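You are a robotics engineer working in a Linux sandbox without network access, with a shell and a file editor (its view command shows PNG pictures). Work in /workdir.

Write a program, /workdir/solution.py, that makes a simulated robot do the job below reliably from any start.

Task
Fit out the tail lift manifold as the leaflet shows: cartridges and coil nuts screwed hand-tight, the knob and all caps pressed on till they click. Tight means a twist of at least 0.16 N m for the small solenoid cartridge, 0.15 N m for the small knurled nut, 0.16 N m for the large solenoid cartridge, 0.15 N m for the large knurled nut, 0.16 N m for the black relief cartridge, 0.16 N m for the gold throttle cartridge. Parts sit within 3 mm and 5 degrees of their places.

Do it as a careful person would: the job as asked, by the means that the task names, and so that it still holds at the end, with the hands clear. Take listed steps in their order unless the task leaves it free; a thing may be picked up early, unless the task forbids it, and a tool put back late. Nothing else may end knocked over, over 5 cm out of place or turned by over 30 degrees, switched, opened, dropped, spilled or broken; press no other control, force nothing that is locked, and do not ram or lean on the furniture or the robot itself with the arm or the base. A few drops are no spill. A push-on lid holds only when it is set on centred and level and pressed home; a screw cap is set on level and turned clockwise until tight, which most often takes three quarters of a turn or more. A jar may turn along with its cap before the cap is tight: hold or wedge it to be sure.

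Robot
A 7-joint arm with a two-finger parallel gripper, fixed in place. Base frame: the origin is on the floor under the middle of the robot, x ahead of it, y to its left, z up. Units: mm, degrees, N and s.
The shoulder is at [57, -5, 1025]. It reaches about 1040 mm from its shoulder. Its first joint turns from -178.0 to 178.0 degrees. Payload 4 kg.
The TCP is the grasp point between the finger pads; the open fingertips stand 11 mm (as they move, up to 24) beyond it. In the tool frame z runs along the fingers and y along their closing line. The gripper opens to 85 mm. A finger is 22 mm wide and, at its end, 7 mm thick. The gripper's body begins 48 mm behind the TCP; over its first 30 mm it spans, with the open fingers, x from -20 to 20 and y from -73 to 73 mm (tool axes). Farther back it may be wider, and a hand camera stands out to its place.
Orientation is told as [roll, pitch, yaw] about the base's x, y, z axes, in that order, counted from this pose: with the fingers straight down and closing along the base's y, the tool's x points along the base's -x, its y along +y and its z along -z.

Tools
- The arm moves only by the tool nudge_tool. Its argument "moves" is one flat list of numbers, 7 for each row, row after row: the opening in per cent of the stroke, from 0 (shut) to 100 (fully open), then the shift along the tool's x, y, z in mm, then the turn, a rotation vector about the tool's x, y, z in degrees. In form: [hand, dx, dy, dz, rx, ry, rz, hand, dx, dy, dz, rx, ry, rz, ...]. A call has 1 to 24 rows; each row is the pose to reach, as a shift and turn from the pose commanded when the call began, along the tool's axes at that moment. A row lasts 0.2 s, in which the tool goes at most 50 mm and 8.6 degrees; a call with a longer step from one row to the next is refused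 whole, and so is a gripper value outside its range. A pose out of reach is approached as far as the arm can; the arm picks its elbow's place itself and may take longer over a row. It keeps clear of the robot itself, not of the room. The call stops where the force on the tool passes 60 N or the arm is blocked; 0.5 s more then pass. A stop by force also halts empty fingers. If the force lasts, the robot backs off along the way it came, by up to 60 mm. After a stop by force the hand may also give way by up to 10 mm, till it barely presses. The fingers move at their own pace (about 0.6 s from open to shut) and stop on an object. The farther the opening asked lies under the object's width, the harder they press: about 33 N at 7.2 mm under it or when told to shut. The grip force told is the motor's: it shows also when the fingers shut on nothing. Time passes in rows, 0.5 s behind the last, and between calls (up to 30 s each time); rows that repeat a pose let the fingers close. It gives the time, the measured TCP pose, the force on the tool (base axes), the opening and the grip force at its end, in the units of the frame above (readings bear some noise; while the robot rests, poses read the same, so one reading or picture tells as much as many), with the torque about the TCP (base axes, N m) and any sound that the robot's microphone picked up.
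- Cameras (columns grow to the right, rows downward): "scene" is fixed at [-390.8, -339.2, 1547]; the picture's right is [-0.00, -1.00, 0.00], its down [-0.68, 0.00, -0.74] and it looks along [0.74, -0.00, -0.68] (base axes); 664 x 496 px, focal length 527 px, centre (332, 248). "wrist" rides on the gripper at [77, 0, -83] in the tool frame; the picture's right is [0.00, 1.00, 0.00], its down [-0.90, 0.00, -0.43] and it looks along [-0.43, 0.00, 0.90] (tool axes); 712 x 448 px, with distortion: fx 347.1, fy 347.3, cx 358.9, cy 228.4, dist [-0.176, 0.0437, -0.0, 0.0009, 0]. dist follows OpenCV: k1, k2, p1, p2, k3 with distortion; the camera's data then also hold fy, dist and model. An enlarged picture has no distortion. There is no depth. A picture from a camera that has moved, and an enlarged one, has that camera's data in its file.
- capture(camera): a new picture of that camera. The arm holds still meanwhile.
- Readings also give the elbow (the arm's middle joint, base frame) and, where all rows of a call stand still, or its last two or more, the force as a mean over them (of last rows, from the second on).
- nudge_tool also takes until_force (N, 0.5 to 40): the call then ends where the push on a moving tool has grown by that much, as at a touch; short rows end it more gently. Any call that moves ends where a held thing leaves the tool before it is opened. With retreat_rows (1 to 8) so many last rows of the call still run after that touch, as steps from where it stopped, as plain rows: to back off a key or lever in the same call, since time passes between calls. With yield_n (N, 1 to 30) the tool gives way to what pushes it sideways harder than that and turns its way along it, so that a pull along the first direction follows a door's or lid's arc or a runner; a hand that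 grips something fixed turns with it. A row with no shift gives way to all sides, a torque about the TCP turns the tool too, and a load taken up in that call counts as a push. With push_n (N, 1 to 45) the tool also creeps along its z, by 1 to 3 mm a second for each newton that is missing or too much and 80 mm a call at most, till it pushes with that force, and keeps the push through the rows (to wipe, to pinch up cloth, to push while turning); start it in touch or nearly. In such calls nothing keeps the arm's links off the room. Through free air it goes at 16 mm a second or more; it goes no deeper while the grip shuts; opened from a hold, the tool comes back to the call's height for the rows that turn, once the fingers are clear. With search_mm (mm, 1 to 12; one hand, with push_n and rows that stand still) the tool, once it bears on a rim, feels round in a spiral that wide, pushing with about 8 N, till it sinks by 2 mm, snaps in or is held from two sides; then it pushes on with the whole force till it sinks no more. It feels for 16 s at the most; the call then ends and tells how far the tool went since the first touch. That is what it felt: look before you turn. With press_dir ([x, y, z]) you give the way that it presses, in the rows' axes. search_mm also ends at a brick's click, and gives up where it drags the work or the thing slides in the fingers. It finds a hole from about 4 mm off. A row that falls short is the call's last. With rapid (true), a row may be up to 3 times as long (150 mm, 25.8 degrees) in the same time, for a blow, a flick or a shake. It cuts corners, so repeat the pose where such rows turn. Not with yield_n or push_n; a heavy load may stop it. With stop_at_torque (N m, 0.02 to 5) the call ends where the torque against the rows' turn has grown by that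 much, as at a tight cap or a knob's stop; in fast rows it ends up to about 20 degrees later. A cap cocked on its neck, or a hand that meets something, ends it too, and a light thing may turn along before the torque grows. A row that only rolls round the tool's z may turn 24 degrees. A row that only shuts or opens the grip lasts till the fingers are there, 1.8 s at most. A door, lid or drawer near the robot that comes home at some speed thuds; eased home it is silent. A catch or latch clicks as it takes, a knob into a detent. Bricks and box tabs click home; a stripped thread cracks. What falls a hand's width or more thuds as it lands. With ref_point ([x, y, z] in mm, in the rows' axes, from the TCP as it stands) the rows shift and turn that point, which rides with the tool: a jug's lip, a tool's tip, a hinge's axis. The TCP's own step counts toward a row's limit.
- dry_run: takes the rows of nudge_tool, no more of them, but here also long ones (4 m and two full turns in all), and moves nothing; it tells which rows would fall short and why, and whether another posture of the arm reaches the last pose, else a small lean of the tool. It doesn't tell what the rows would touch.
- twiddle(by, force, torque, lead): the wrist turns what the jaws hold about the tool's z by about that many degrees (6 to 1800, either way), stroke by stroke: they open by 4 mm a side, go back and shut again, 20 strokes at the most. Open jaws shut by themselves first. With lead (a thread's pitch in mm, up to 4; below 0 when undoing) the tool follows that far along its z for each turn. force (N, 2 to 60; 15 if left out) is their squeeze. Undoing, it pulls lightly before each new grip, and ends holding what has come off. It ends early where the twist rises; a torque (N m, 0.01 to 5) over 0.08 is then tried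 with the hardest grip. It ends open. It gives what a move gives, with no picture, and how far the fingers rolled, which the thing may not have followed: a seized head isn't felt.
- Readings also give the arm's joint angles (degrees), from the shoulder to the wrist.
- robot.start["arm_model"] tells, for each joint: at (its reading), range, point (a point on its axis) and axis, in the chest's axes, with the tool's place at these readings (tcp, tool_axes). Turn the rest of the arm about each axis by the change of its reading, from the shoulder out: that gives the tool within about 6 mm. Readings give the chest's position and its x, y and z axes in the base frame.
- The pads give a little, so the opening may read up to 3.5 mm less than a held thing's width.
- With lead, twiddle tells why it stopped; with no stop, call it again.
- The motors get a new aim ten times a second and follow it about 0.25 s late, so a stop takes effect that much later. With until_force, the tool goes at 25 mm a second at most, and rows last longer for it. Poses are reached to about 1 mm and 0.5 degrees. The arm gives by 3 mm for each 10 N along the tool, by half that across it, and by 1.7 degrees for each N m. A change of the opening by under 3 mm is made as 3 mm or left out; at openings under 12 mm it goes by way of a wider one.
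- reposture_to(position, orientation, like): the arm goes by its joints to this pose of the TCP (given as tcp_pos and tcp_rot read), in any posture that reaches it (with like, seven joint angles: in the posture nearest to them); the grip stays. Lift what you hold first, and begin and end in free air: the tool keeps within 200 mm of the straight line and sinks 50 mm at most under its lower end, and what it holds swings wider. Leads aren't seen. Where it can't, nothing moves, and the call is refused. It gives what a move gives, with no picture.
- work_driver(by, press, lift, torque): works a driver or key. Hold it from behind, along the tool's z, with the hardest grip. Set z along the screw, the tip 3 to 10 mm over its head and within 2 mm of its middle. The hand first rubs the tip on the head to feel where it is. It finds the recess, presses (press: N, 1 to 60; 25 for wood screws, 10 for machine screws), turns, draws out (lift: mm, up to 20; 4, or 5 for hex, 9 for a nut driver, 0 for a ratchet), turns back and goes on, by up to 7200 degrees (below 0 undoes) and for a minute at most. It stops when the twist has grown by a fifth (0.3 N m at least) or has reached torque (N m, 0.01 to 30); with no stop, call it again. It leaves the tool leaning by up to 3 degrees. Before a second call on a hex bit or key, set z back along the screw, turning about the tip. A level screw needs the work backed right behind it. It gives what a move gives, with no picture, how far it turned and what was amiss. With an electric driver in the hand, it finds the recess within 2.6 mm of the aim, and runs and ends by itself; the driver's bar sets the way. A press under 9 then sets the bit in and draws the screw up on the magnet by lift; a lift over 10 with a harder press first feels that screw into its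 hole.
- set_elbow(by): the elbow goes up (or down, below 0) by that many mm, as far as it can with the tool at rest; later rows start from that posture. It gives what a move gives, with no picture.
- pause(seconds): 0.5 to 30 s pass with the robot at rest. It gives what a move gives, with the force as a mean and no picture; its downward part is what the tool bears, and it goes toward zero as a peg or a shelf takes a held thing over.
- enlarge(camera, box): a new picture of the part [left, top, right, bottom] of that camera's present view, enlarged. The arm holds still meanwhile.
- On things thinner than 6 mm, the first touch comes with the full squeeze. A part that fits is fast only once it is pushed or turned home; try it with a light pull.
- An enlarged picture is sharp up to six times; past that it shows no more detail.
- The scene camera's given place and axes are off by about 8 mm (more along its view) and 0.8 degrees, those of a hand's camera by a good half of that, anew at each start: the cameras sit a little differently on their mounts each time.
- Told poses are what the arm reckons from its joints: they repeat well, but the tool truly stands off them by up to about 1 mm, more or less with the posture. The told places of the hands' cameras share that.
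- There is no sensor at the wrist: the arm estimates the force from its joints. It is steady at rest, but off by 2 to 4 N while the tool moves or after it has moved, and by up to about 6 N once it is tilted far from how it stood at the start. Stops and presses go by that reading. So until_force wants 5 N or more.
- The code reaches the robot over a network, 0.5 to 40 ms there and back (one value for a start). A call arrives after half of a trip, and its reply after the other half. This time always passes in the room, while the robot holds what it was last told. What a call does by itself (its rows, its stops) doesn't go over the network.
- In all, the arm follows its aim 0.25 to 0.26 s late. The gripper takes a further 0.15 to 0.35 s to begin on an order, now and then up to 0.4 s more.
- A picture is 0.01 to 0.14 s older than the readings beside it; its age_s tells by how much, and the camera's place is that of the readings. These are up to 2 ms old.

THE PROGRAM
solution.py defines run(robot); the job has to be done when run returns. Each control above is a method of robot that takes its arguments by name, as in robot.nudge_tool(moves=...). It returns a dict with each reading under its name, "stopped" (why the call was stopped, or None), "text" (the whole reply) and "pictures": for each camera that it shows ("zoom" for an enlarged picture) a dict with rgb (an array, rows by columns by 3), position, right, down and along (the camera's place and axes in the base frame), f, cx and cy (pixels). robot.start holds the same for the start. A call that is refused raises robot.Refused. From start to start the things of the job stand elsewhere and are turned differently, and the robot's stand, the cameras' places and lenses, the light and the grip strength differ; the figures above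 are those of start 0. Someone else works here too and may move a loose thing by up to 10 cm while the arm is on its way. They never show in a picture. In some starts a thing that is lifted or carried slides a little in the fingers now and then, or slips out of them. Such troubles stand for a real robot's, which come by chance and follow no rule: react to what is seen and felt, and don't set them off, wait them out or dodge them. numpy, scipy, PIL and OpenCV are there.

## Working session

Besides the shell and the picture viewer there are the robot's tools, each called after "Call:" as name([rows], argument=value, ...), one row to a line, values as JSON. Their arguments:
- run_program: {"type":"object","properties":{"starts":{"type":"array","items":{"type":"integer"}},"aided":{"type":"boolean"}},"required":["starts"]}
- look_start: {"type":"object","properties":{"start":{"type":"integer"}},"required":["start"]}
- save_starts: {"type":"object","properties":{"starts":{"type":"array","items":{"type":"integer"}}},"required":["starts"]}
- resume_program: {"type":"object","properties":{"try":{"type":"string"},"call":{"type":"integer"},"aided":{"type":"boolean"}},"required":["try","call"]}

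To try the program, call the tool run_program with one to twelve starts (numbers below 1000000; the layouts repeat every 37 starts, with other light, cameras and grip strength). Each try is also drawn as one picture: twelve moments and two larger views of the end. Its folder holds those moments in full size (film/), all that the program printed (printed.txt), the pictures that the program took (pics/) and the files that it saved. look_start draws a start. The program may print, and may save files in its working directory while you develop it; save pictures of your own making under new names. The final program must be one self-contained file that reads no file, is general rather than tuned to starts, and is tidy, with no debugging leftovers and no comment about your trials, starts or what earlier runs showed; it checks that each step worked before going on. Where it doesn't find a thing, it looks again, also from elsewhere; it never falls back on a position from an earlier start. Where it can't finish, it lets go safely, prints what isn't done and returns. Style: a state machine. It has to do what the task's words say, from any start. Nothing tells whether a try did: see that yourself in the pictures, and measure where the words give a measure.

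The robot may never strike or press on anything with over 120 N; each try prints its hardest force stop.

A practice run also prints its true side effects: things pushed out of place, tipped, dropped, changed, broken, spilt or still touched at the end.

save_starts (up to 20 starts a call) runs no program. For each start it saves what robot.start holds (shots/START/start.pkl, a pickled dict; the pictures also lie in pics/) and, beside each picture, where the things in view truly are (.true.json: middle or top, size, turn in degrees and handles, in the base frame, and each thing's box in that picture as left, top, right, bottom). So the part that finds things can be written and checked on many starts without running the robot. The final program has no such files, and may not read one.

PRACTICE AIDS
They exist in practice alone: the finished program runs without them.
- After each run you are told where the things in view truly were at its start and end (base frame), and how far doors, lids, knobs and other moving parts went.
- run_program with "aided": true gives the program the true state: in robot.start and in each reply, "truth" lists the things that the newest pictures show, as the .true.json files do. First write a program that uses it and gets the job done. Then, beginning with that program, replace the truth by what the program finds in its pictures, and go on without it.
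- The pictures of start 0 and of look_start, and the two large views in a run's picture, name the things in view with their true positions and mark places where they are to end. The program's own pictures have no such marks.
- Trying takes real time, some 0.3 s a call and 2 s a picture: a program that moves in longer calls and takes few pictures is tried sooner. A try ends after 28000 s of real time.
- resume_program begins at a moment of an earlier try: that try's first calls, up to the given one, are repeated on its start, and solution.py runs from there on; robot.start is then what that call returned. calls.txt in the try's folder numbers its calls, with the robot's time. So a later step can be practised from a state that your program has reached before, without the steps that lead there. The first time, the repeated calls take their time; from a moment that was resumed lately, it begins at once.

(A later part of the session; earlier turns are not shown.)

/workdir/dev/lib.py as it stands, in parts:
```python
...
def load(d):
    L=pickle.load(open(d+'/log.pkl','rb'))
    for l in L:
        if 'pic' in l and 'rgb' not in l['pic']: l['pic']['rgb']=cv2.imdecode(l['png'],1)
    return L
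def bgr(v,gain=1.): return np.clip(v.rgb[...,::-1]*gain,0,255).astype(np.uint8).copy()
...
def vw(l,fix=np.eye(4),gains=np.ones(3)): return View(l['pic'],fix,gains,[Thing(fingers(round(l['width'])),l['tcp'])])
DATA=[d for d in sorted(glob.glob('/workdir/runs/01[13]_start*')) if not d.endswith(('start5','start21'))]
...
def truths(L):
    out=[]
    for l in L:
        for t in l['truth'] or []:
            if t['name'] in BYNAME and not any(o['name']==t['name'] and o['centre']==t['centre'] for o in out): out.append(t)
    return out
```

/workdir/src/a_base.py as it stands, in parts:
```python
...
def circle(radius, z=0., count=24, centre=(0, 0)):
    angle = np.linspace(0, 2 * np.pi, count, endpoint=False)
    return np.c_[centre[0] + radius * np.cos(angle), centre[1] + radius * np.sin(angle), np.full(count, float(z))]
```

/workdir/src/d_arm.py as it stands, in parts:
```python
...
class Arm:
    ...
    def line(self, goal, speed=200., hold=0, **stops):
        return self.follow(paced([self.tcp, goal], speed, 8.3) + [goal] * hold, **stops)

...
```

```bash
cd /workdir && cat src/f_parts.py dev/log.py dev/r1.py dev/lib.py
```

```text
# ---------------------------------------------------------------- the parts and the leaflet's steps

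@dataclass(eq=False)
class Kind:
    """A sort of part.  Its bands, each (low, high, width, whether six-sided), are where the fingers may take it."""
    name: str
    family: str
    shape: Shape
    bands: list
    lying: tuple

    @property
    def length(self):
        return self.shape.corners[:, 2].max()

    @property
    def girth(self):
        return np.hypot(*self.shape.corners[:, :2].T).max()

    def resting(self, x, y, level, tilt, turn):
        """The part with its middle over a place of a level surface: upright, lying or upside down."""
        slope, height = self.lying if tilt == 90 else (tilt, self.length / 2)
        return Thing(self.shape, pose((x, y, level + height), rot('z', turn) @ rot('y', slope))
                     @ pose((0, 0, -self.length / 2)), self)


def cap(name, family, colour, width, height):
    shape = Shape([rod(width / 2, 0, height, colour, (0, 1))], [(0, 0, 0, width / 2 - 2.5, -1)], 3.)
    return Kind(name, family, shape, [(0, height, width, False)], (90, width / 2))


def ring(name, family, colour, width, height, bore):
    holes = [(0, 0, height, bore / 2, 1), (0, 0, 0, bore / 2, -1)]
    shape = Shape([rod(width / 2, 0, height, colour, (.7, .7))], holes, 3.)
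    return Kind(name, family, shape, [(0, height, width, False)], (90, width / 2))


def coil(name, width, height, bore):
    plug = box((-9, 9), (width / 2 - 3, width / 2 + 11), (height / 2 - 8, height / 2 + 8), 'coil')
    holes = [(0, 0, height, bore / 2, 1), (0, 0, 0, bore / 2, -1)]
    shape = Shape([rod(width / 2, 0, height, 'coil', (.7, .7)), plug], holes)
    return Kind(name, 'coil', shape, [(0, height, width, False)], (90, width / 2))


def cartridge(name, colour, nose, flats, above, lying):
    solids = [rod(nose, 0, 22, 'steel', (1, 0)), rod(nose + 1.4, 22, 36, colour), hexagon(flats, 36, 50, colour)]
    bands, low = [(0, 22, 2 * nose, False), (22, 36, 2 * nose + 2.8, False), (36, 50, flats, True)], 50
    for radius, high, paint in above:
        solids.append(rod(radius, low, high, paint))
        bands += [(low, high, 2 * radius, False)] * (high - low > 15 and radius > 6)
        low = high
    return Kind(name, 'cartridge', Shape(solids, spacing=3.), bands, lying)


RED = cap('red port cap', 'cap', 'red', 24, 17)
YELLOW = cap('yellow port cap', 'cap', 'yellow', 21, 17)
BLACK = cap('black port cap', 'cap', 'black', 17, 17)
BLUE = cap('blue port cap', 'cap', 'blue', 27.5, 17)
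TAMPER = cap('orange tamper cap', 'cap', 'orange', 24, 39)
KNOB = cap('green throttle knob', 'cap', 'green', 29.5, 18)
SMALL_SPACER = ring('small coil spacer', 'spacer', 'white', 25, 9, 13.6)
LARGE_SPACER = ring('large coil spacer', 'spacer', 'white', 28, 9, 16.6)
SMALL_NUT = ring('small knurled nut', 'nut', 'black', 27, 15, 11)
LARGE_NUT = ring('large knurled nut', 'nut', 'black', 30, 15, 14)
SMALL_COIL = coil('small valve coil', 37, 40, 15)
LARGE_COIL = coil('large valve coil', 46, 50, 18)
THROTTLE = cartridge('gold throttle cartridge', 'gold', 6.6, 27, [(8, 57, 'gold'), (4, 70, 'steel')], (79, 13.3))
RELIEF = cartridge('black relief cartridge', 'black', 9.6, 32, [(9, 68, 'black'), (6.8, 73, 'steel'), (4, 84, 'steel')],
                   (80, 17.))
SMALL_VALVE = cartridge('small solenoid cartridge', 'steel', 8.1, 27, [(6.4, 95, 'steel'), (5, 112, 'steel')], (90, 13.5))
LARGE_VALVE = cartridge('large solenoid cartridge', 'steel', 11.7, 36, [(7.9, 105, 'steel'), (6.4, 122, 'steel')], (90, 18.))


@dataclass(eq=False)
class Step:
    """A part and its place; the heights are those of its lower end over the block as it meets the place and when home."""
    kind: Kind
    place: str
    meets: float
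    home: float

    @property
    def spot(self):
        return np.array({**PORTS, **BORES}[self.place][:2])

    def __str__(self):
        return f'{self.kind.name} at {self.place}'


STEPS = [*(Step(kind, port, 22.3, 8) for kind, port in zip((RED, YELLOW, YELLOW, BLACK, YELLOW, YELLOW, BLUE), PORTS)),
         Step(THROTTLE, 'FC', 0, -36), Step(RELIEF, 'RV', 0, -36),
         Step(SMALL_VALVE, 'SV1', 0, -36), Step(LARGE_VALVE, 'SV2', 0, -36),
         Step(SMALL_SPACER, 'SV1', 76, 14), Step(LARGE_SPACER, 'SV2', 86, 14),
         Step(SMALL_COIL, 'SV1', 76, 23), Step(LARGE_COIL, 'SV2', 86, 23),
         Step(SMALL_NUT, 'SV1', 76, 63), Step(LARGE_NUT, 'SV2', 86, 73),
         Step(TAMPER, 'RV', 48, 14.5), Step(KNOB, 'FC', 34, 21)]
KINDS = list(dict.fromkeys(step.kind for step in STEPS))

import pickle, sys, time
np.set_printoptions(precision=2, suppress=True, linewidth=200)
LOG = []
def _picture(self, camera='wrist', frame=None, tag=''):
    reply = self.robot.capture(camera=camera) if frame is None else self.robot.enlarge(camera=camera, box=frame)
    P = next(iter(reply['pictures'].values()))
    LOG.append(dict(tag=tag or getattr(self, 'tag', ''), pic={k: v for k, v in P.items() if k != 'rgb'}, png=cv2.imencode('.png', np.ascontiguousarray(P['rgb']))[1],
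                    tcp=self.tcp, width=self.width, joints=self.joints, truth=reply.get('truth'), t=self.reply['time_s'], fix=self.fix))
    return P
Arm.picture = _picture
def save_log(): pickle.dump(LOG, open('log.pkl', 'wb'))
def quiet(): sys.stdout = open('out.txt', 'w', buffering=1)

def run(robot):
    quiet(); t0 = time.time()
    try: work(robot)
    finally: save_log(); print('real', time.time() - t0)
def work(robot):
    a = Arm(robot); C = a.chain; a.rest()
    mount = inverse(a.tcp) @ View(robot.start['pictures']['wrist']).told; print(untwist(mount))
    M = find_manifold(View(robot.start['pictures']['scene'])); print(untwist(M), a.tcp[:3, 3], a.joints)
    def go(g):
        q = C.posture(g, a.joints); t = a.reply['time_s']
        path = list(C.forward(np.linspace(a.joints, q, 20))[0]); path[0] = a.tcp; path[-1] = g
        ok = a.follow(paced(path, 235, 8.2) + [g]); e = untwist(inverse(g) @ a.tcp); a.rest()
        print('go', ok, e, untwist(inverse(g) @ a.tcp), q.round(), a.joints.round(), round(a.reply['time_s'] - t, 1), a.reply['contact_force'])
    def station(x, y, z, lean):
        p = carry(M, (x, y, z)); R = downward(heading(M[:3, 1]) + 180, lean); return pose(p - R @ mount[:3, 3], R)
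    g = station(0, 40, 350, 21); print(a.reposture(g, C.posture(g)), a.reply['time_s'], a.joints); a.rest()
    M = find_manifold(View(a.picture(tag='first'))); print(untwist(M)); LOG[-1]['M'] = M
    for x in (-420, -220, 0, 200, 380):
        go(station(x, 50, 335, 21)); a.picture(tag='survey')
    yaw = heading(M[:3, 1]) + 180
    for x, z, rolls in ((0, 135, (130, 0, -130)), (-90, 70, (-90, 0, 90)), (90, 70, (90, 0, -90))):
        for r in rolls:
            go(pose(carry(M, (x, -10, z)), downward(yaw + r))); a.picture(tag='cal')
    a.grip(30); a.rest(); a.picture(tag='half'); a.grip(0); a.rest(); a.picture(tag='shut'); go(pose(carry(M, (0, 0, 33)), downward(yaw)))
    for k in range(1):
        a.line(shifted(a.tcp, (0, 0, -25)), 6, until_force=7); print('touch', a.tcp[2, 3] - tip(0), a.reply['contact_force']); LOG[-1]['touch'] = a.tcp[2, 3]
        a.rest(); print(a.tcp[2, 3] - tip(0), a.reply['contact_force']); a.line(shifted(a.tcp, (0, 0, 6)), 50)
    a.line(shifted(a.tcp, (0, 0, 150)))
    S = View(robot.start['pictures']['scene'])
    if S.eye[0] < 0 and abs(S.eye[1] + 330) < 120 and abs(S.told[1, 2]) < .2:
        S = View(robot.start['pictures']['scene']); r, d, l = S.told[:3, :3].T
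        for R, ws in ((np.c_[r, -l, d], (30,)), (np.c_[l, r, d], (0, 40, 85))):
            p = S.eye + l * 760 + d * -60 + r * 60; p += (0, 0, 0); g = pose(p, R); print(np.linalg.det(R), p)
            q = C.posture(g); print(q)
            if q is None: continue
            print(a.reposture(g, q)); a.rest()
            for w in ws:
                a.grip(w); a.rest(); c = S.project(carry(a.tcp, (0, 0, -70))); a.picture('scene', [int(c[0] - 107), int(c[1] - 80), int(c[0] + 107), int(c[1] + 80)], tag='hand')
import glob,pickle,sys,time,json,os
for _f in sorted(glob.glob('/workdir/src/[a-z]_*.py')): exec(compile(open(_f).read(),_f,'exec'))
sys.path.insert(0,'/workdir/dev'); from mont import mont
np.set_printoptions(precision=2,suppress=True,linewidth=200)
def load(d):
    L=pickle.load(open(d+'/log.pkl','rb'))
    for l in L:
        if 'pic' in l and 'rgb' not in l['pic']: l['pic']['rgb']=cv2.imdecode(l['png'],1)
    return L
def bgr(v,gain=1.): return np.clip(v.rgb[...,::-1]*gain,0,255).astype(np.uint8).copy()
def dots(im,px,col=(0,0,255),r=1.,k=1):
    for p in px: cv2.circle(im,tuple(int(x) for x in np.round(((p+.5)*k-.5)*16)),int(16*r),col,-1,16,4)
def draw(im,v,t,col=(0,0,255),k=1):
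    p,_=t.shape.outline(carry(inverse(t.frame),v.eye),3/v.scale(t.middle)/k); dots(im,v.project(carry(t.frame,p)),col,.8,k)
def vw(l,fix=np.eye(4),gains=np.ones(3)): return View(l['pic'],fix,gains,[Thing(fingers(round(l['width'])),l['tcp'])])
DATA=[d for d in sorted(glob.glob('/workdir/runs/01[13]_start*')) if not d.endswith(('start5','start21'))]
def touchz(d): return [float(x.split()[1]) for x in open(d+'/out.txt') if x.startswith('touch')][0]
BYNAME={k.name:k for k in KINDS}
def true_thing(t):
    k=BYNAME[t['name']]; R=rot('z',t['yaw'])@rot('x',t['tilt']); c=np.array(t['centre'],float)
    if k is TAMPER and t['tilt']>30: R=rot('z',t['yaw'])@rot('y',t['tilt'])
    elif t['tilt']>30: R=rot('z',t['yaw']-90)@rot('y',t['tilt'])
    return Thing(k.shape,pose(c-R@k.shape.middle,R),k)
def truths(L):
    out=[]
    for l in L:
        for t in l['truth'] or []:
            if t['name'] in BYNAME and not any(o['name']==t['name'] and o['centre']==t['centre'] for o in out): out.append(t)
    return out
```

View /workdir/start0/pics/000_scene.png

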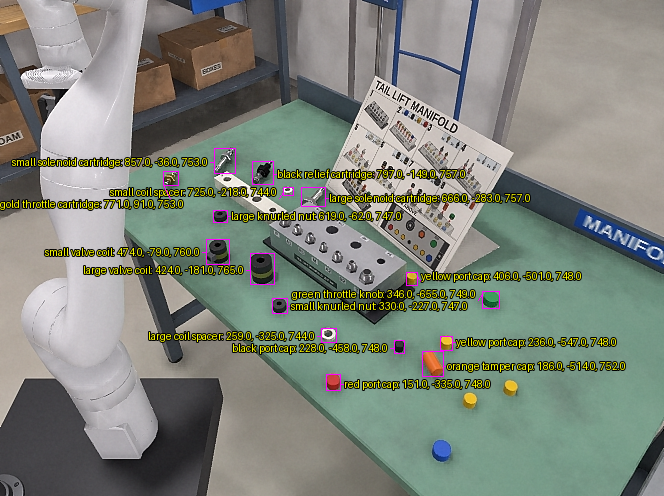

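```bash
cd /workdir && cat tmp/q.py dev/mont.py && python -c "
exec(open('dev/lib.py').read())
L=load(DATA[4]); print(DATA[4])
for t in truths(L): print(t)
print(L[1]['pic'].keys())
ims=[bgr(vw(l)) for l in L[0:6]]
cv2.imwrite('tmp/a.png',np.vstack([np.hstack(ims[:2]),np.hstack(ims[2:4]),np.hstack(ims[4:6])]))
"
```

```text
exec(open('dev/lib.py').read())
from collections import defaultdict
S=defaultdict(list); COL=defaultdict(list); POSES={}
for d in DATA:
    L=load(d); fix,M=pickle.load(open(d+'/cal.pkl','rb')); V=[vw(l,fix) for l in L if l['tag'] in('survey','cal')]
    px=np.concatenate([v.rgb[::4,::4].reshape(-1,3) for v in V[:5]]); g=np.median(px[(greenness(px)>.1)&(px[:,1]>60)],0); gains=np.array([110,150,125])/g
    TT=truths(L) or json.load(open(glob.glob(f"shots/{d.split('start')[1]}/pics/*scene*.true.json")[0]))['things']
    if d.endswith('3'): print(d,[ (t['name'],t['size'],t['yaw'],t['tilt']) for t in TT if 'blue' in t['name'] or 'orange' in t['name']])
    fx=[Thing(BLOCK,M),Thing(RACK,M@RACK_PLACE)]
    for t in TT:
        t0=true_thing(t); vs=[v for v in V if v.shows(t0.cloud[::7],fx).mean()>.9]
        if not vs: continue
        T,q=fit(t0,vs,(2,2,.5,.3,.3,3),(3,1.5,1),fx)
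        k=T.kind
        if k.family!='cartridge' and q>.6 and len(vs)>2:
            E=[Edges(v,T,1,fx) for v in vs]; R=lambda x:np.concatenate([e.errors(shifted(T.frame,np.r_[x[:2],0])@np.diag([1+x[2],1+x[2],1+x[3],1])) for e in E])
            x=least_squares(R,np.zeros(4),loss='cauchy',f_scale=.2).x; S[k.name].append((k.bands[0][2]*(1+x[2]),k.length*(1+x[3]),q))
        for v in vs:
            p,n,c=k.shape.skin; w=carry(T.frame,p); e=carry(inverse(T.frame),v.eye); ok=((unit(n)*unit(e-p)).sum(1)>.45)&v.shows(w,fx+[T])
            if k.shape.holes and k.family!='cap': ok&=np.hypot(p[:,0],p[:,1])>k.shape.holes[0][3]+1.5
            if not ok.any(): continue
            rgb=sample(v.rgb,v.project(w[ok])[None])[0]*gains; lv=np.median((v.rgb*gains)[::6,::6,1][greenness(v.rgb[::6,::6]*gains)>.12])/150
            for cc in set(c[ok]): COL[cc].append(rgb[c[ok]==cc]/lv)
            ring=carry(pose(T.middle*[1,1,0]+[0,0,740]),circle(k.shape.radius*1.6+3,0,30)); ring=ring[v.shows(ring,fx+[T,Thing(PLATE,M)])]
            if len(ring): COL['bench'].append(sample(v.rgb,v.project(ring)[None])[0]*gains/lv)
for k,v in S.items(): print(k,len(v),np.median(v,0),np.std(v,0))
COL={k:np.concatenate(v) for k,v in COL.items()}; pickle.dump(COL,open('tmp/col.pkl','wb'))
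im=np.full((700,1500,3),255,np.uint8); cols=dict(bench=(120,160,120),red=(0,0,255),yellow=(0,210,230),blue=(255,0,0),orange=(0,120,255),green=(0,160,0),gold=(20,110,140),steel=(200,120,200),white=(230,230,0),black=(0,0,0),coil=(120,120,120))
for k in cols:
    c=COL[k]; c=c[np.random.permutation(len(c))[:2500]]; lg=np.log(c+15); a=lg[:,0]-lg[:,1]; b=lg[:,2]-lg[:,1]; l=lg.max(1)-np.log(165)
    print(k,np.percentile(a,[5,50,95]),np.percentile(b,[5,50,95]),np.percentile(l,[5,50,95]))
    for x,y in zip(a,b): cv2.circle(im,(int(350+x*250),int(250-y*250)),1,cols[k],-1)
    if k in('bench','steel','white','black','coil','green'):
        for x,y in zip(-(a+b)/2,l): cv2.circle(im,(int(950+x*700),int(200-y*220)),1,cols[k],-1)
cv2.line(im,(350,0),(350,700),0);cv2.line(im,(0,250),(750,250),0);cv2.line(im,(950,0),(950,700),0);cv2.line(im,(800,200),(1500,200),0); cv2.imwrite('tmp/a.png',im)
import sys, cv2, numpy as np, glob
def mont(ims, cols, out, scale=1.0, labels=None):
    h=max(i.shape[0] for i in ims); w=max(i.shape[1] for i in ims)
    rows=(len(ims)+cols-1)//cols
    M=np.zeros((rows*h,cols*w,3),np.uint8)
    for k,i in enumerate(ims):
        M[k//cols*h:k//cols*h+i.shape[0],k%cols*w:k%cols*w+i.shape[1]]=i
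        if labels: cv2.putText(M,str(labels[k]),(k%cols*w+4,k//cols*h+int(18/scale)),0,0.55/scale,(0,0,255),max(1,int(1.5/scale)))
    if scale!=1: M=cv2.resize(M,None,fx=scale,fy=scale,interpolation=cv2.INTER_AREA)
    cv2.imwrite(out,M)
if __name__=='__main__':
    d=sys.argv[1]; cols=int(sys.argv[2]); sc=float(sys.argv[3]); ids=[]
    for a in sys.argv[4:]:
        if '-' in a: x,y=a.split('-'); ids+=range(int(x),int(y)+1)
        else: ids.append(int(a))
    fs=[sorted(glob.glob(f'{d}/pics/{i:03d}_*.png'))[0] for i in ids]
    mont([cv2.imread(f) for f in fs],cols,'tmp/a.png',sc,ids)
/workdir/runs/013_start13
{'name': 'small coil spacer', 'centre': [674.0, 57.0, 744.0], 'size': [25.0, 25.0, 9.0], 'yaw': 42.0, 'tilt': 0, 'foot_top_z': [740.0, 749.0]}
{'name': 'small valve coil', 'centre': [561.0, -188.0, 760.0], 'size': [37.0, 48.0, 40.0], 'yaw': 132.0, 'tilt': 0, 'foot_top_z': [740.0, 780.0]}
{'name': 'large coil spacer', 'centre': [599.0, 21.0, 744.0], 'size': [28.0, 28.0, 9.0], 'yaw': 176.0, 'tilt': 0, 'foot_top_z': [740.0, 749.0]}
{'name': 'large valve coil', 'centre': [809.0, -74.0, 765.0], 'size': [46.0, 57.0, 50.0], 'yaw': -59.0, 'tilt': 0, 'foot_top_z': [740.0, 790.0]}
{'name': 'small solenoid cartridge', 'centre': [719.0, 64.0, 753.0], 'size': [31.0, 27.0, 112.0], 'yaw': 48.0, 'tilt': 90, 'foot_top_z': [740.0, 767.0]}
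{'name': 'small knurled nut', 'centre': [504.0, -71.0, 747.0], 'size': [28.0, 28.0, 15.0], 'yaw': 173.0, 'tilt': 0, 'foot_top_z': [740.0, 755.0]}
{'name': 'large solenoid cartridge', 'centre': [380.0, -200.0, 758.0], 'size': [42.0, 36.0, 122.0], 'yaw': -46.0, 'tilt': 90, 'foot_top_z': [740.0, 776.0]}
{'name': 'large knurled nut', 'centre': [632.0, -263.0, 747.0], 'size': [31.0, 31.0, 15.0], 'yaw': -69.0, 'tilt': 0, 'foot_top_z': [740.0, 755.0]}
{'name': 'black relief cartridge', 'centre': [518.0, -236.0, 790.0], 'size': [37.0, 32.0, 84.0], 'yaw': 149.0, 'tilt': 0, 'foot_top_z': [748.0, 832.0]}
{'name': 'gold throttle cartridge', 'centre': [336.0, -315.0, 753.0], 'size': [31.0, 27.0, 70.0], 'yaw': -12.0, 'tilt': 79, 'foot_top_z': [733.0, 773.0]}
{'name': 'orange tamper cap', 'centre': [229.0, -558.0, 752.0], 'size': [24.0, 24.0, 39.0], 'yaw': -33.0, 'tilt': 90, 'foot_top_z': [740.0, 764.0]}
{'name': 'green throttle knob', 'centre': [274.0, -264.0, 749.0], 'size': [30.0, 30.0, 18.0], 'yaw': -118.0, 'tilt': 0, 'foot_top_z': [740.0, 758.0]}
{'name': 'red port cap', 'centre': [245.0, -485.0, 748.0], 'size': [24.0, 24.0, 17.0], 'yaw': -9.0, 'tilt': 0, 'foot_top_z': [740.0, 757.0]}
{'name': 'yellow port cap', 'centre': [218.0, -442.0, 748.0], 'size': [21.0, 21.0, 17.0], 'yaw': 134.0, 'tilt': 0, 'foot_top_z': [740.0, 757.0]}
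{'name': 'yellow port cap', 'centre': [146.0, -384.0, 748.0], 'size': [21.0, 21.0, 17.0], 'yaw': -52.0, 'tilt': 0, 'foot_top_z': [740.0, 757.0]}
{'name': 'black port cap', 'centre': [216.0, -319.0, 748.0], 'size': [17.0, 17.0, 17.0], 'yaw': 53.0, 'tilt': 0, 'foot_top_z': [740.0, 757.0]}
dict_keys(['position', 'right', 'down', 'along', 'f', 'cx', 'cy', 'fy', 'dist', 'model', 'age_s', 'rgb'])
```

View /workdir/tmp/a.png

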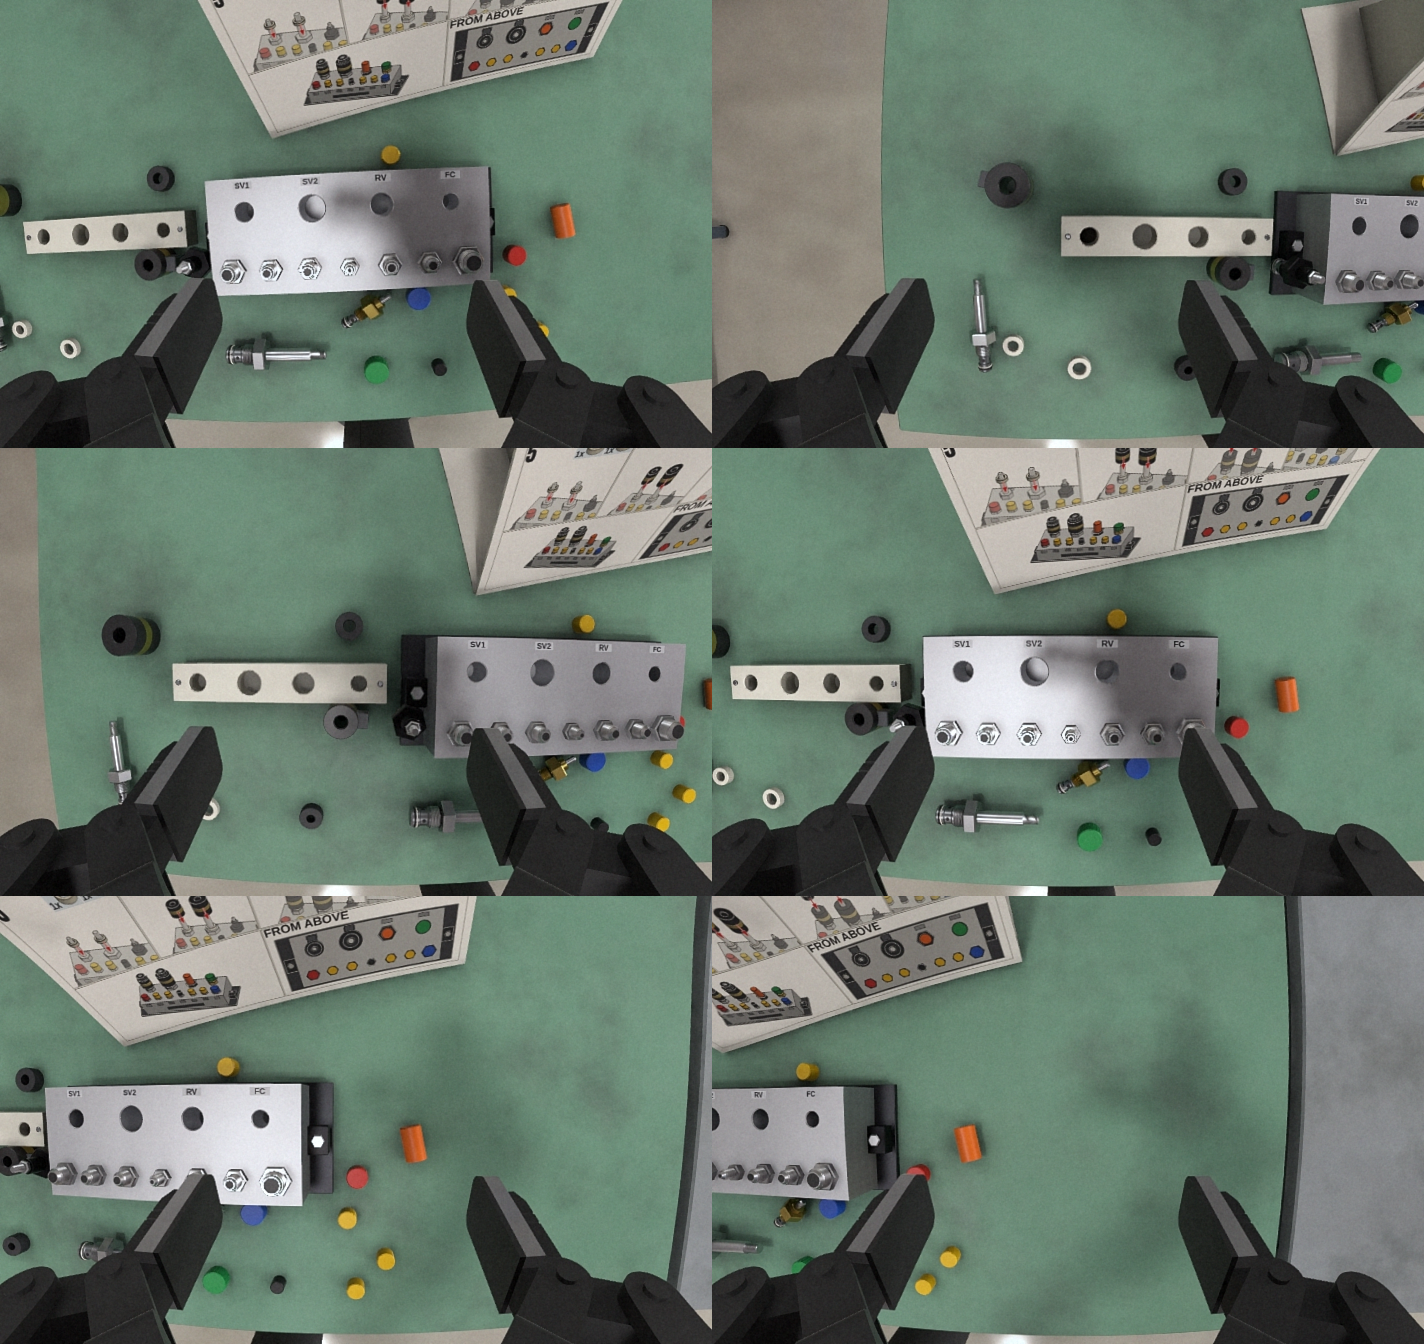

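```bash
cd /workdir && cat > tmp/q2.py <<'E'
exec(open('dev/lib.py').read())
COL=pickle.load(open('tmp/col.pkl','rb'))
im=np.full((700,1500,3),255,np.uint8); cols=dict(bench=(120,160,120),red=(0,0,255),yellow=(0,210,230),orange=(0,120,255),green=(0,160,0),gold=(20,110,140),steel=(200,120,200),white=(230,230,0),black=(0,0,0),coil=(120,120,120))
for k in cols:
    c=COL[k]; c=c[np.random.permutation(len(c))[:2500]]; lg=np.log(c+15); a=lg[:,0]-lg[:,1]; b=lg[:,2]-lg[:,1]; l=lg.max(1)-np.log(165)
    print(k,np.percentile(a,[5,25,50,75,95]),np.percentile(b,[5,25,50,75,95]),np.percentile(l,[5,25,50,75,95]))
    for x,y in zip(a,b): cv2.circle(im,(int(350+x*250),int(250-y*250)),1,cols[k],-1)
    if k in('bench','steel','white','black','coil','green'):
        for x,y in zip(-(a+b)/2,l): cv2.circle(im,(int(950+x*700),int(200-y*220)),1,cols[k],-1)
cv2.line(im,(350,0),(350,700),0);cv2.line(im,(0,250),(750,250),0);cv2.line(im,(950,0),(950,700),0);cv2.line(im,(800,200),(1500,200),0); cv2.imwrite('tmp/a.png',im)
E
python tmp/q2.py
```

```text
bench [-0.31 -0.29 -0.28 -0.26 -0.21] [-0.19 -0.17 -0.16 -0.15 -0.13] [-0.34 -0.12 -0.03  0.03  0.09]
red [0.37 0.68 0.85 1.   1.1 ] [-0.24 -0.19 -0.15 -0.12 -0.08] [-0.92 -0.51 -0.06  0.13  0.24]
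yellow [-0.01  0.08  0.12  0.15  0.17] [-1.65 -1.36 -1.17 -0.95 -0.65] [-0.62 -0.23  0.21  0.34  0.42]
orange [0.33 0.5  0.58 0.63 0.67] [-0.95 -0.81 -0.69 -0.54 -0.37] [-0.73 -0.03  0.22  0.31  0.4 ]
green [-1.05 -0.96 -0.86 -0.74 -0.54] [-0.6  -0.57 -0.53 -0.47 -0.36] [-0.85 -0.54 -0.11  0.02  0.09]
gold [-0.13 -0.02  0.05  0.09  0.14] [-0.81 -0.65 -0.58 -0.48 -0.25] [-1.09 -0.67 -0.39 -0.1   0.4 ]
steel [-0.24 -0.13 -0.07 -0.05 -0.02] [-0.15 -0.1  -0.05 -0.02  0.  ] [-0.89 -0.53 -0.28 -0.05  0.33]
white [-0.13 -0.09 -0.06 -0.05 -0.03] [-0.16 -0.12 -0.09 -0.08 -0.05] [-0.5  -0.1   0.21  0.37  0.49]
black [-0.23 -0.14 -0.07 -0.04  0.01] [-0.16 -0.09 -0.04 -0.01  0.02] [-1.82 -1.39 -1.03 -0.69 -0.49]
coil [-0.21 -0.15 -0.1  -0.04 -0.01] [-0.65 -0.13 -0.07 -0.02  0.  ] [-1.45 -1.16 -0.86 -0.61 -0.36]
```

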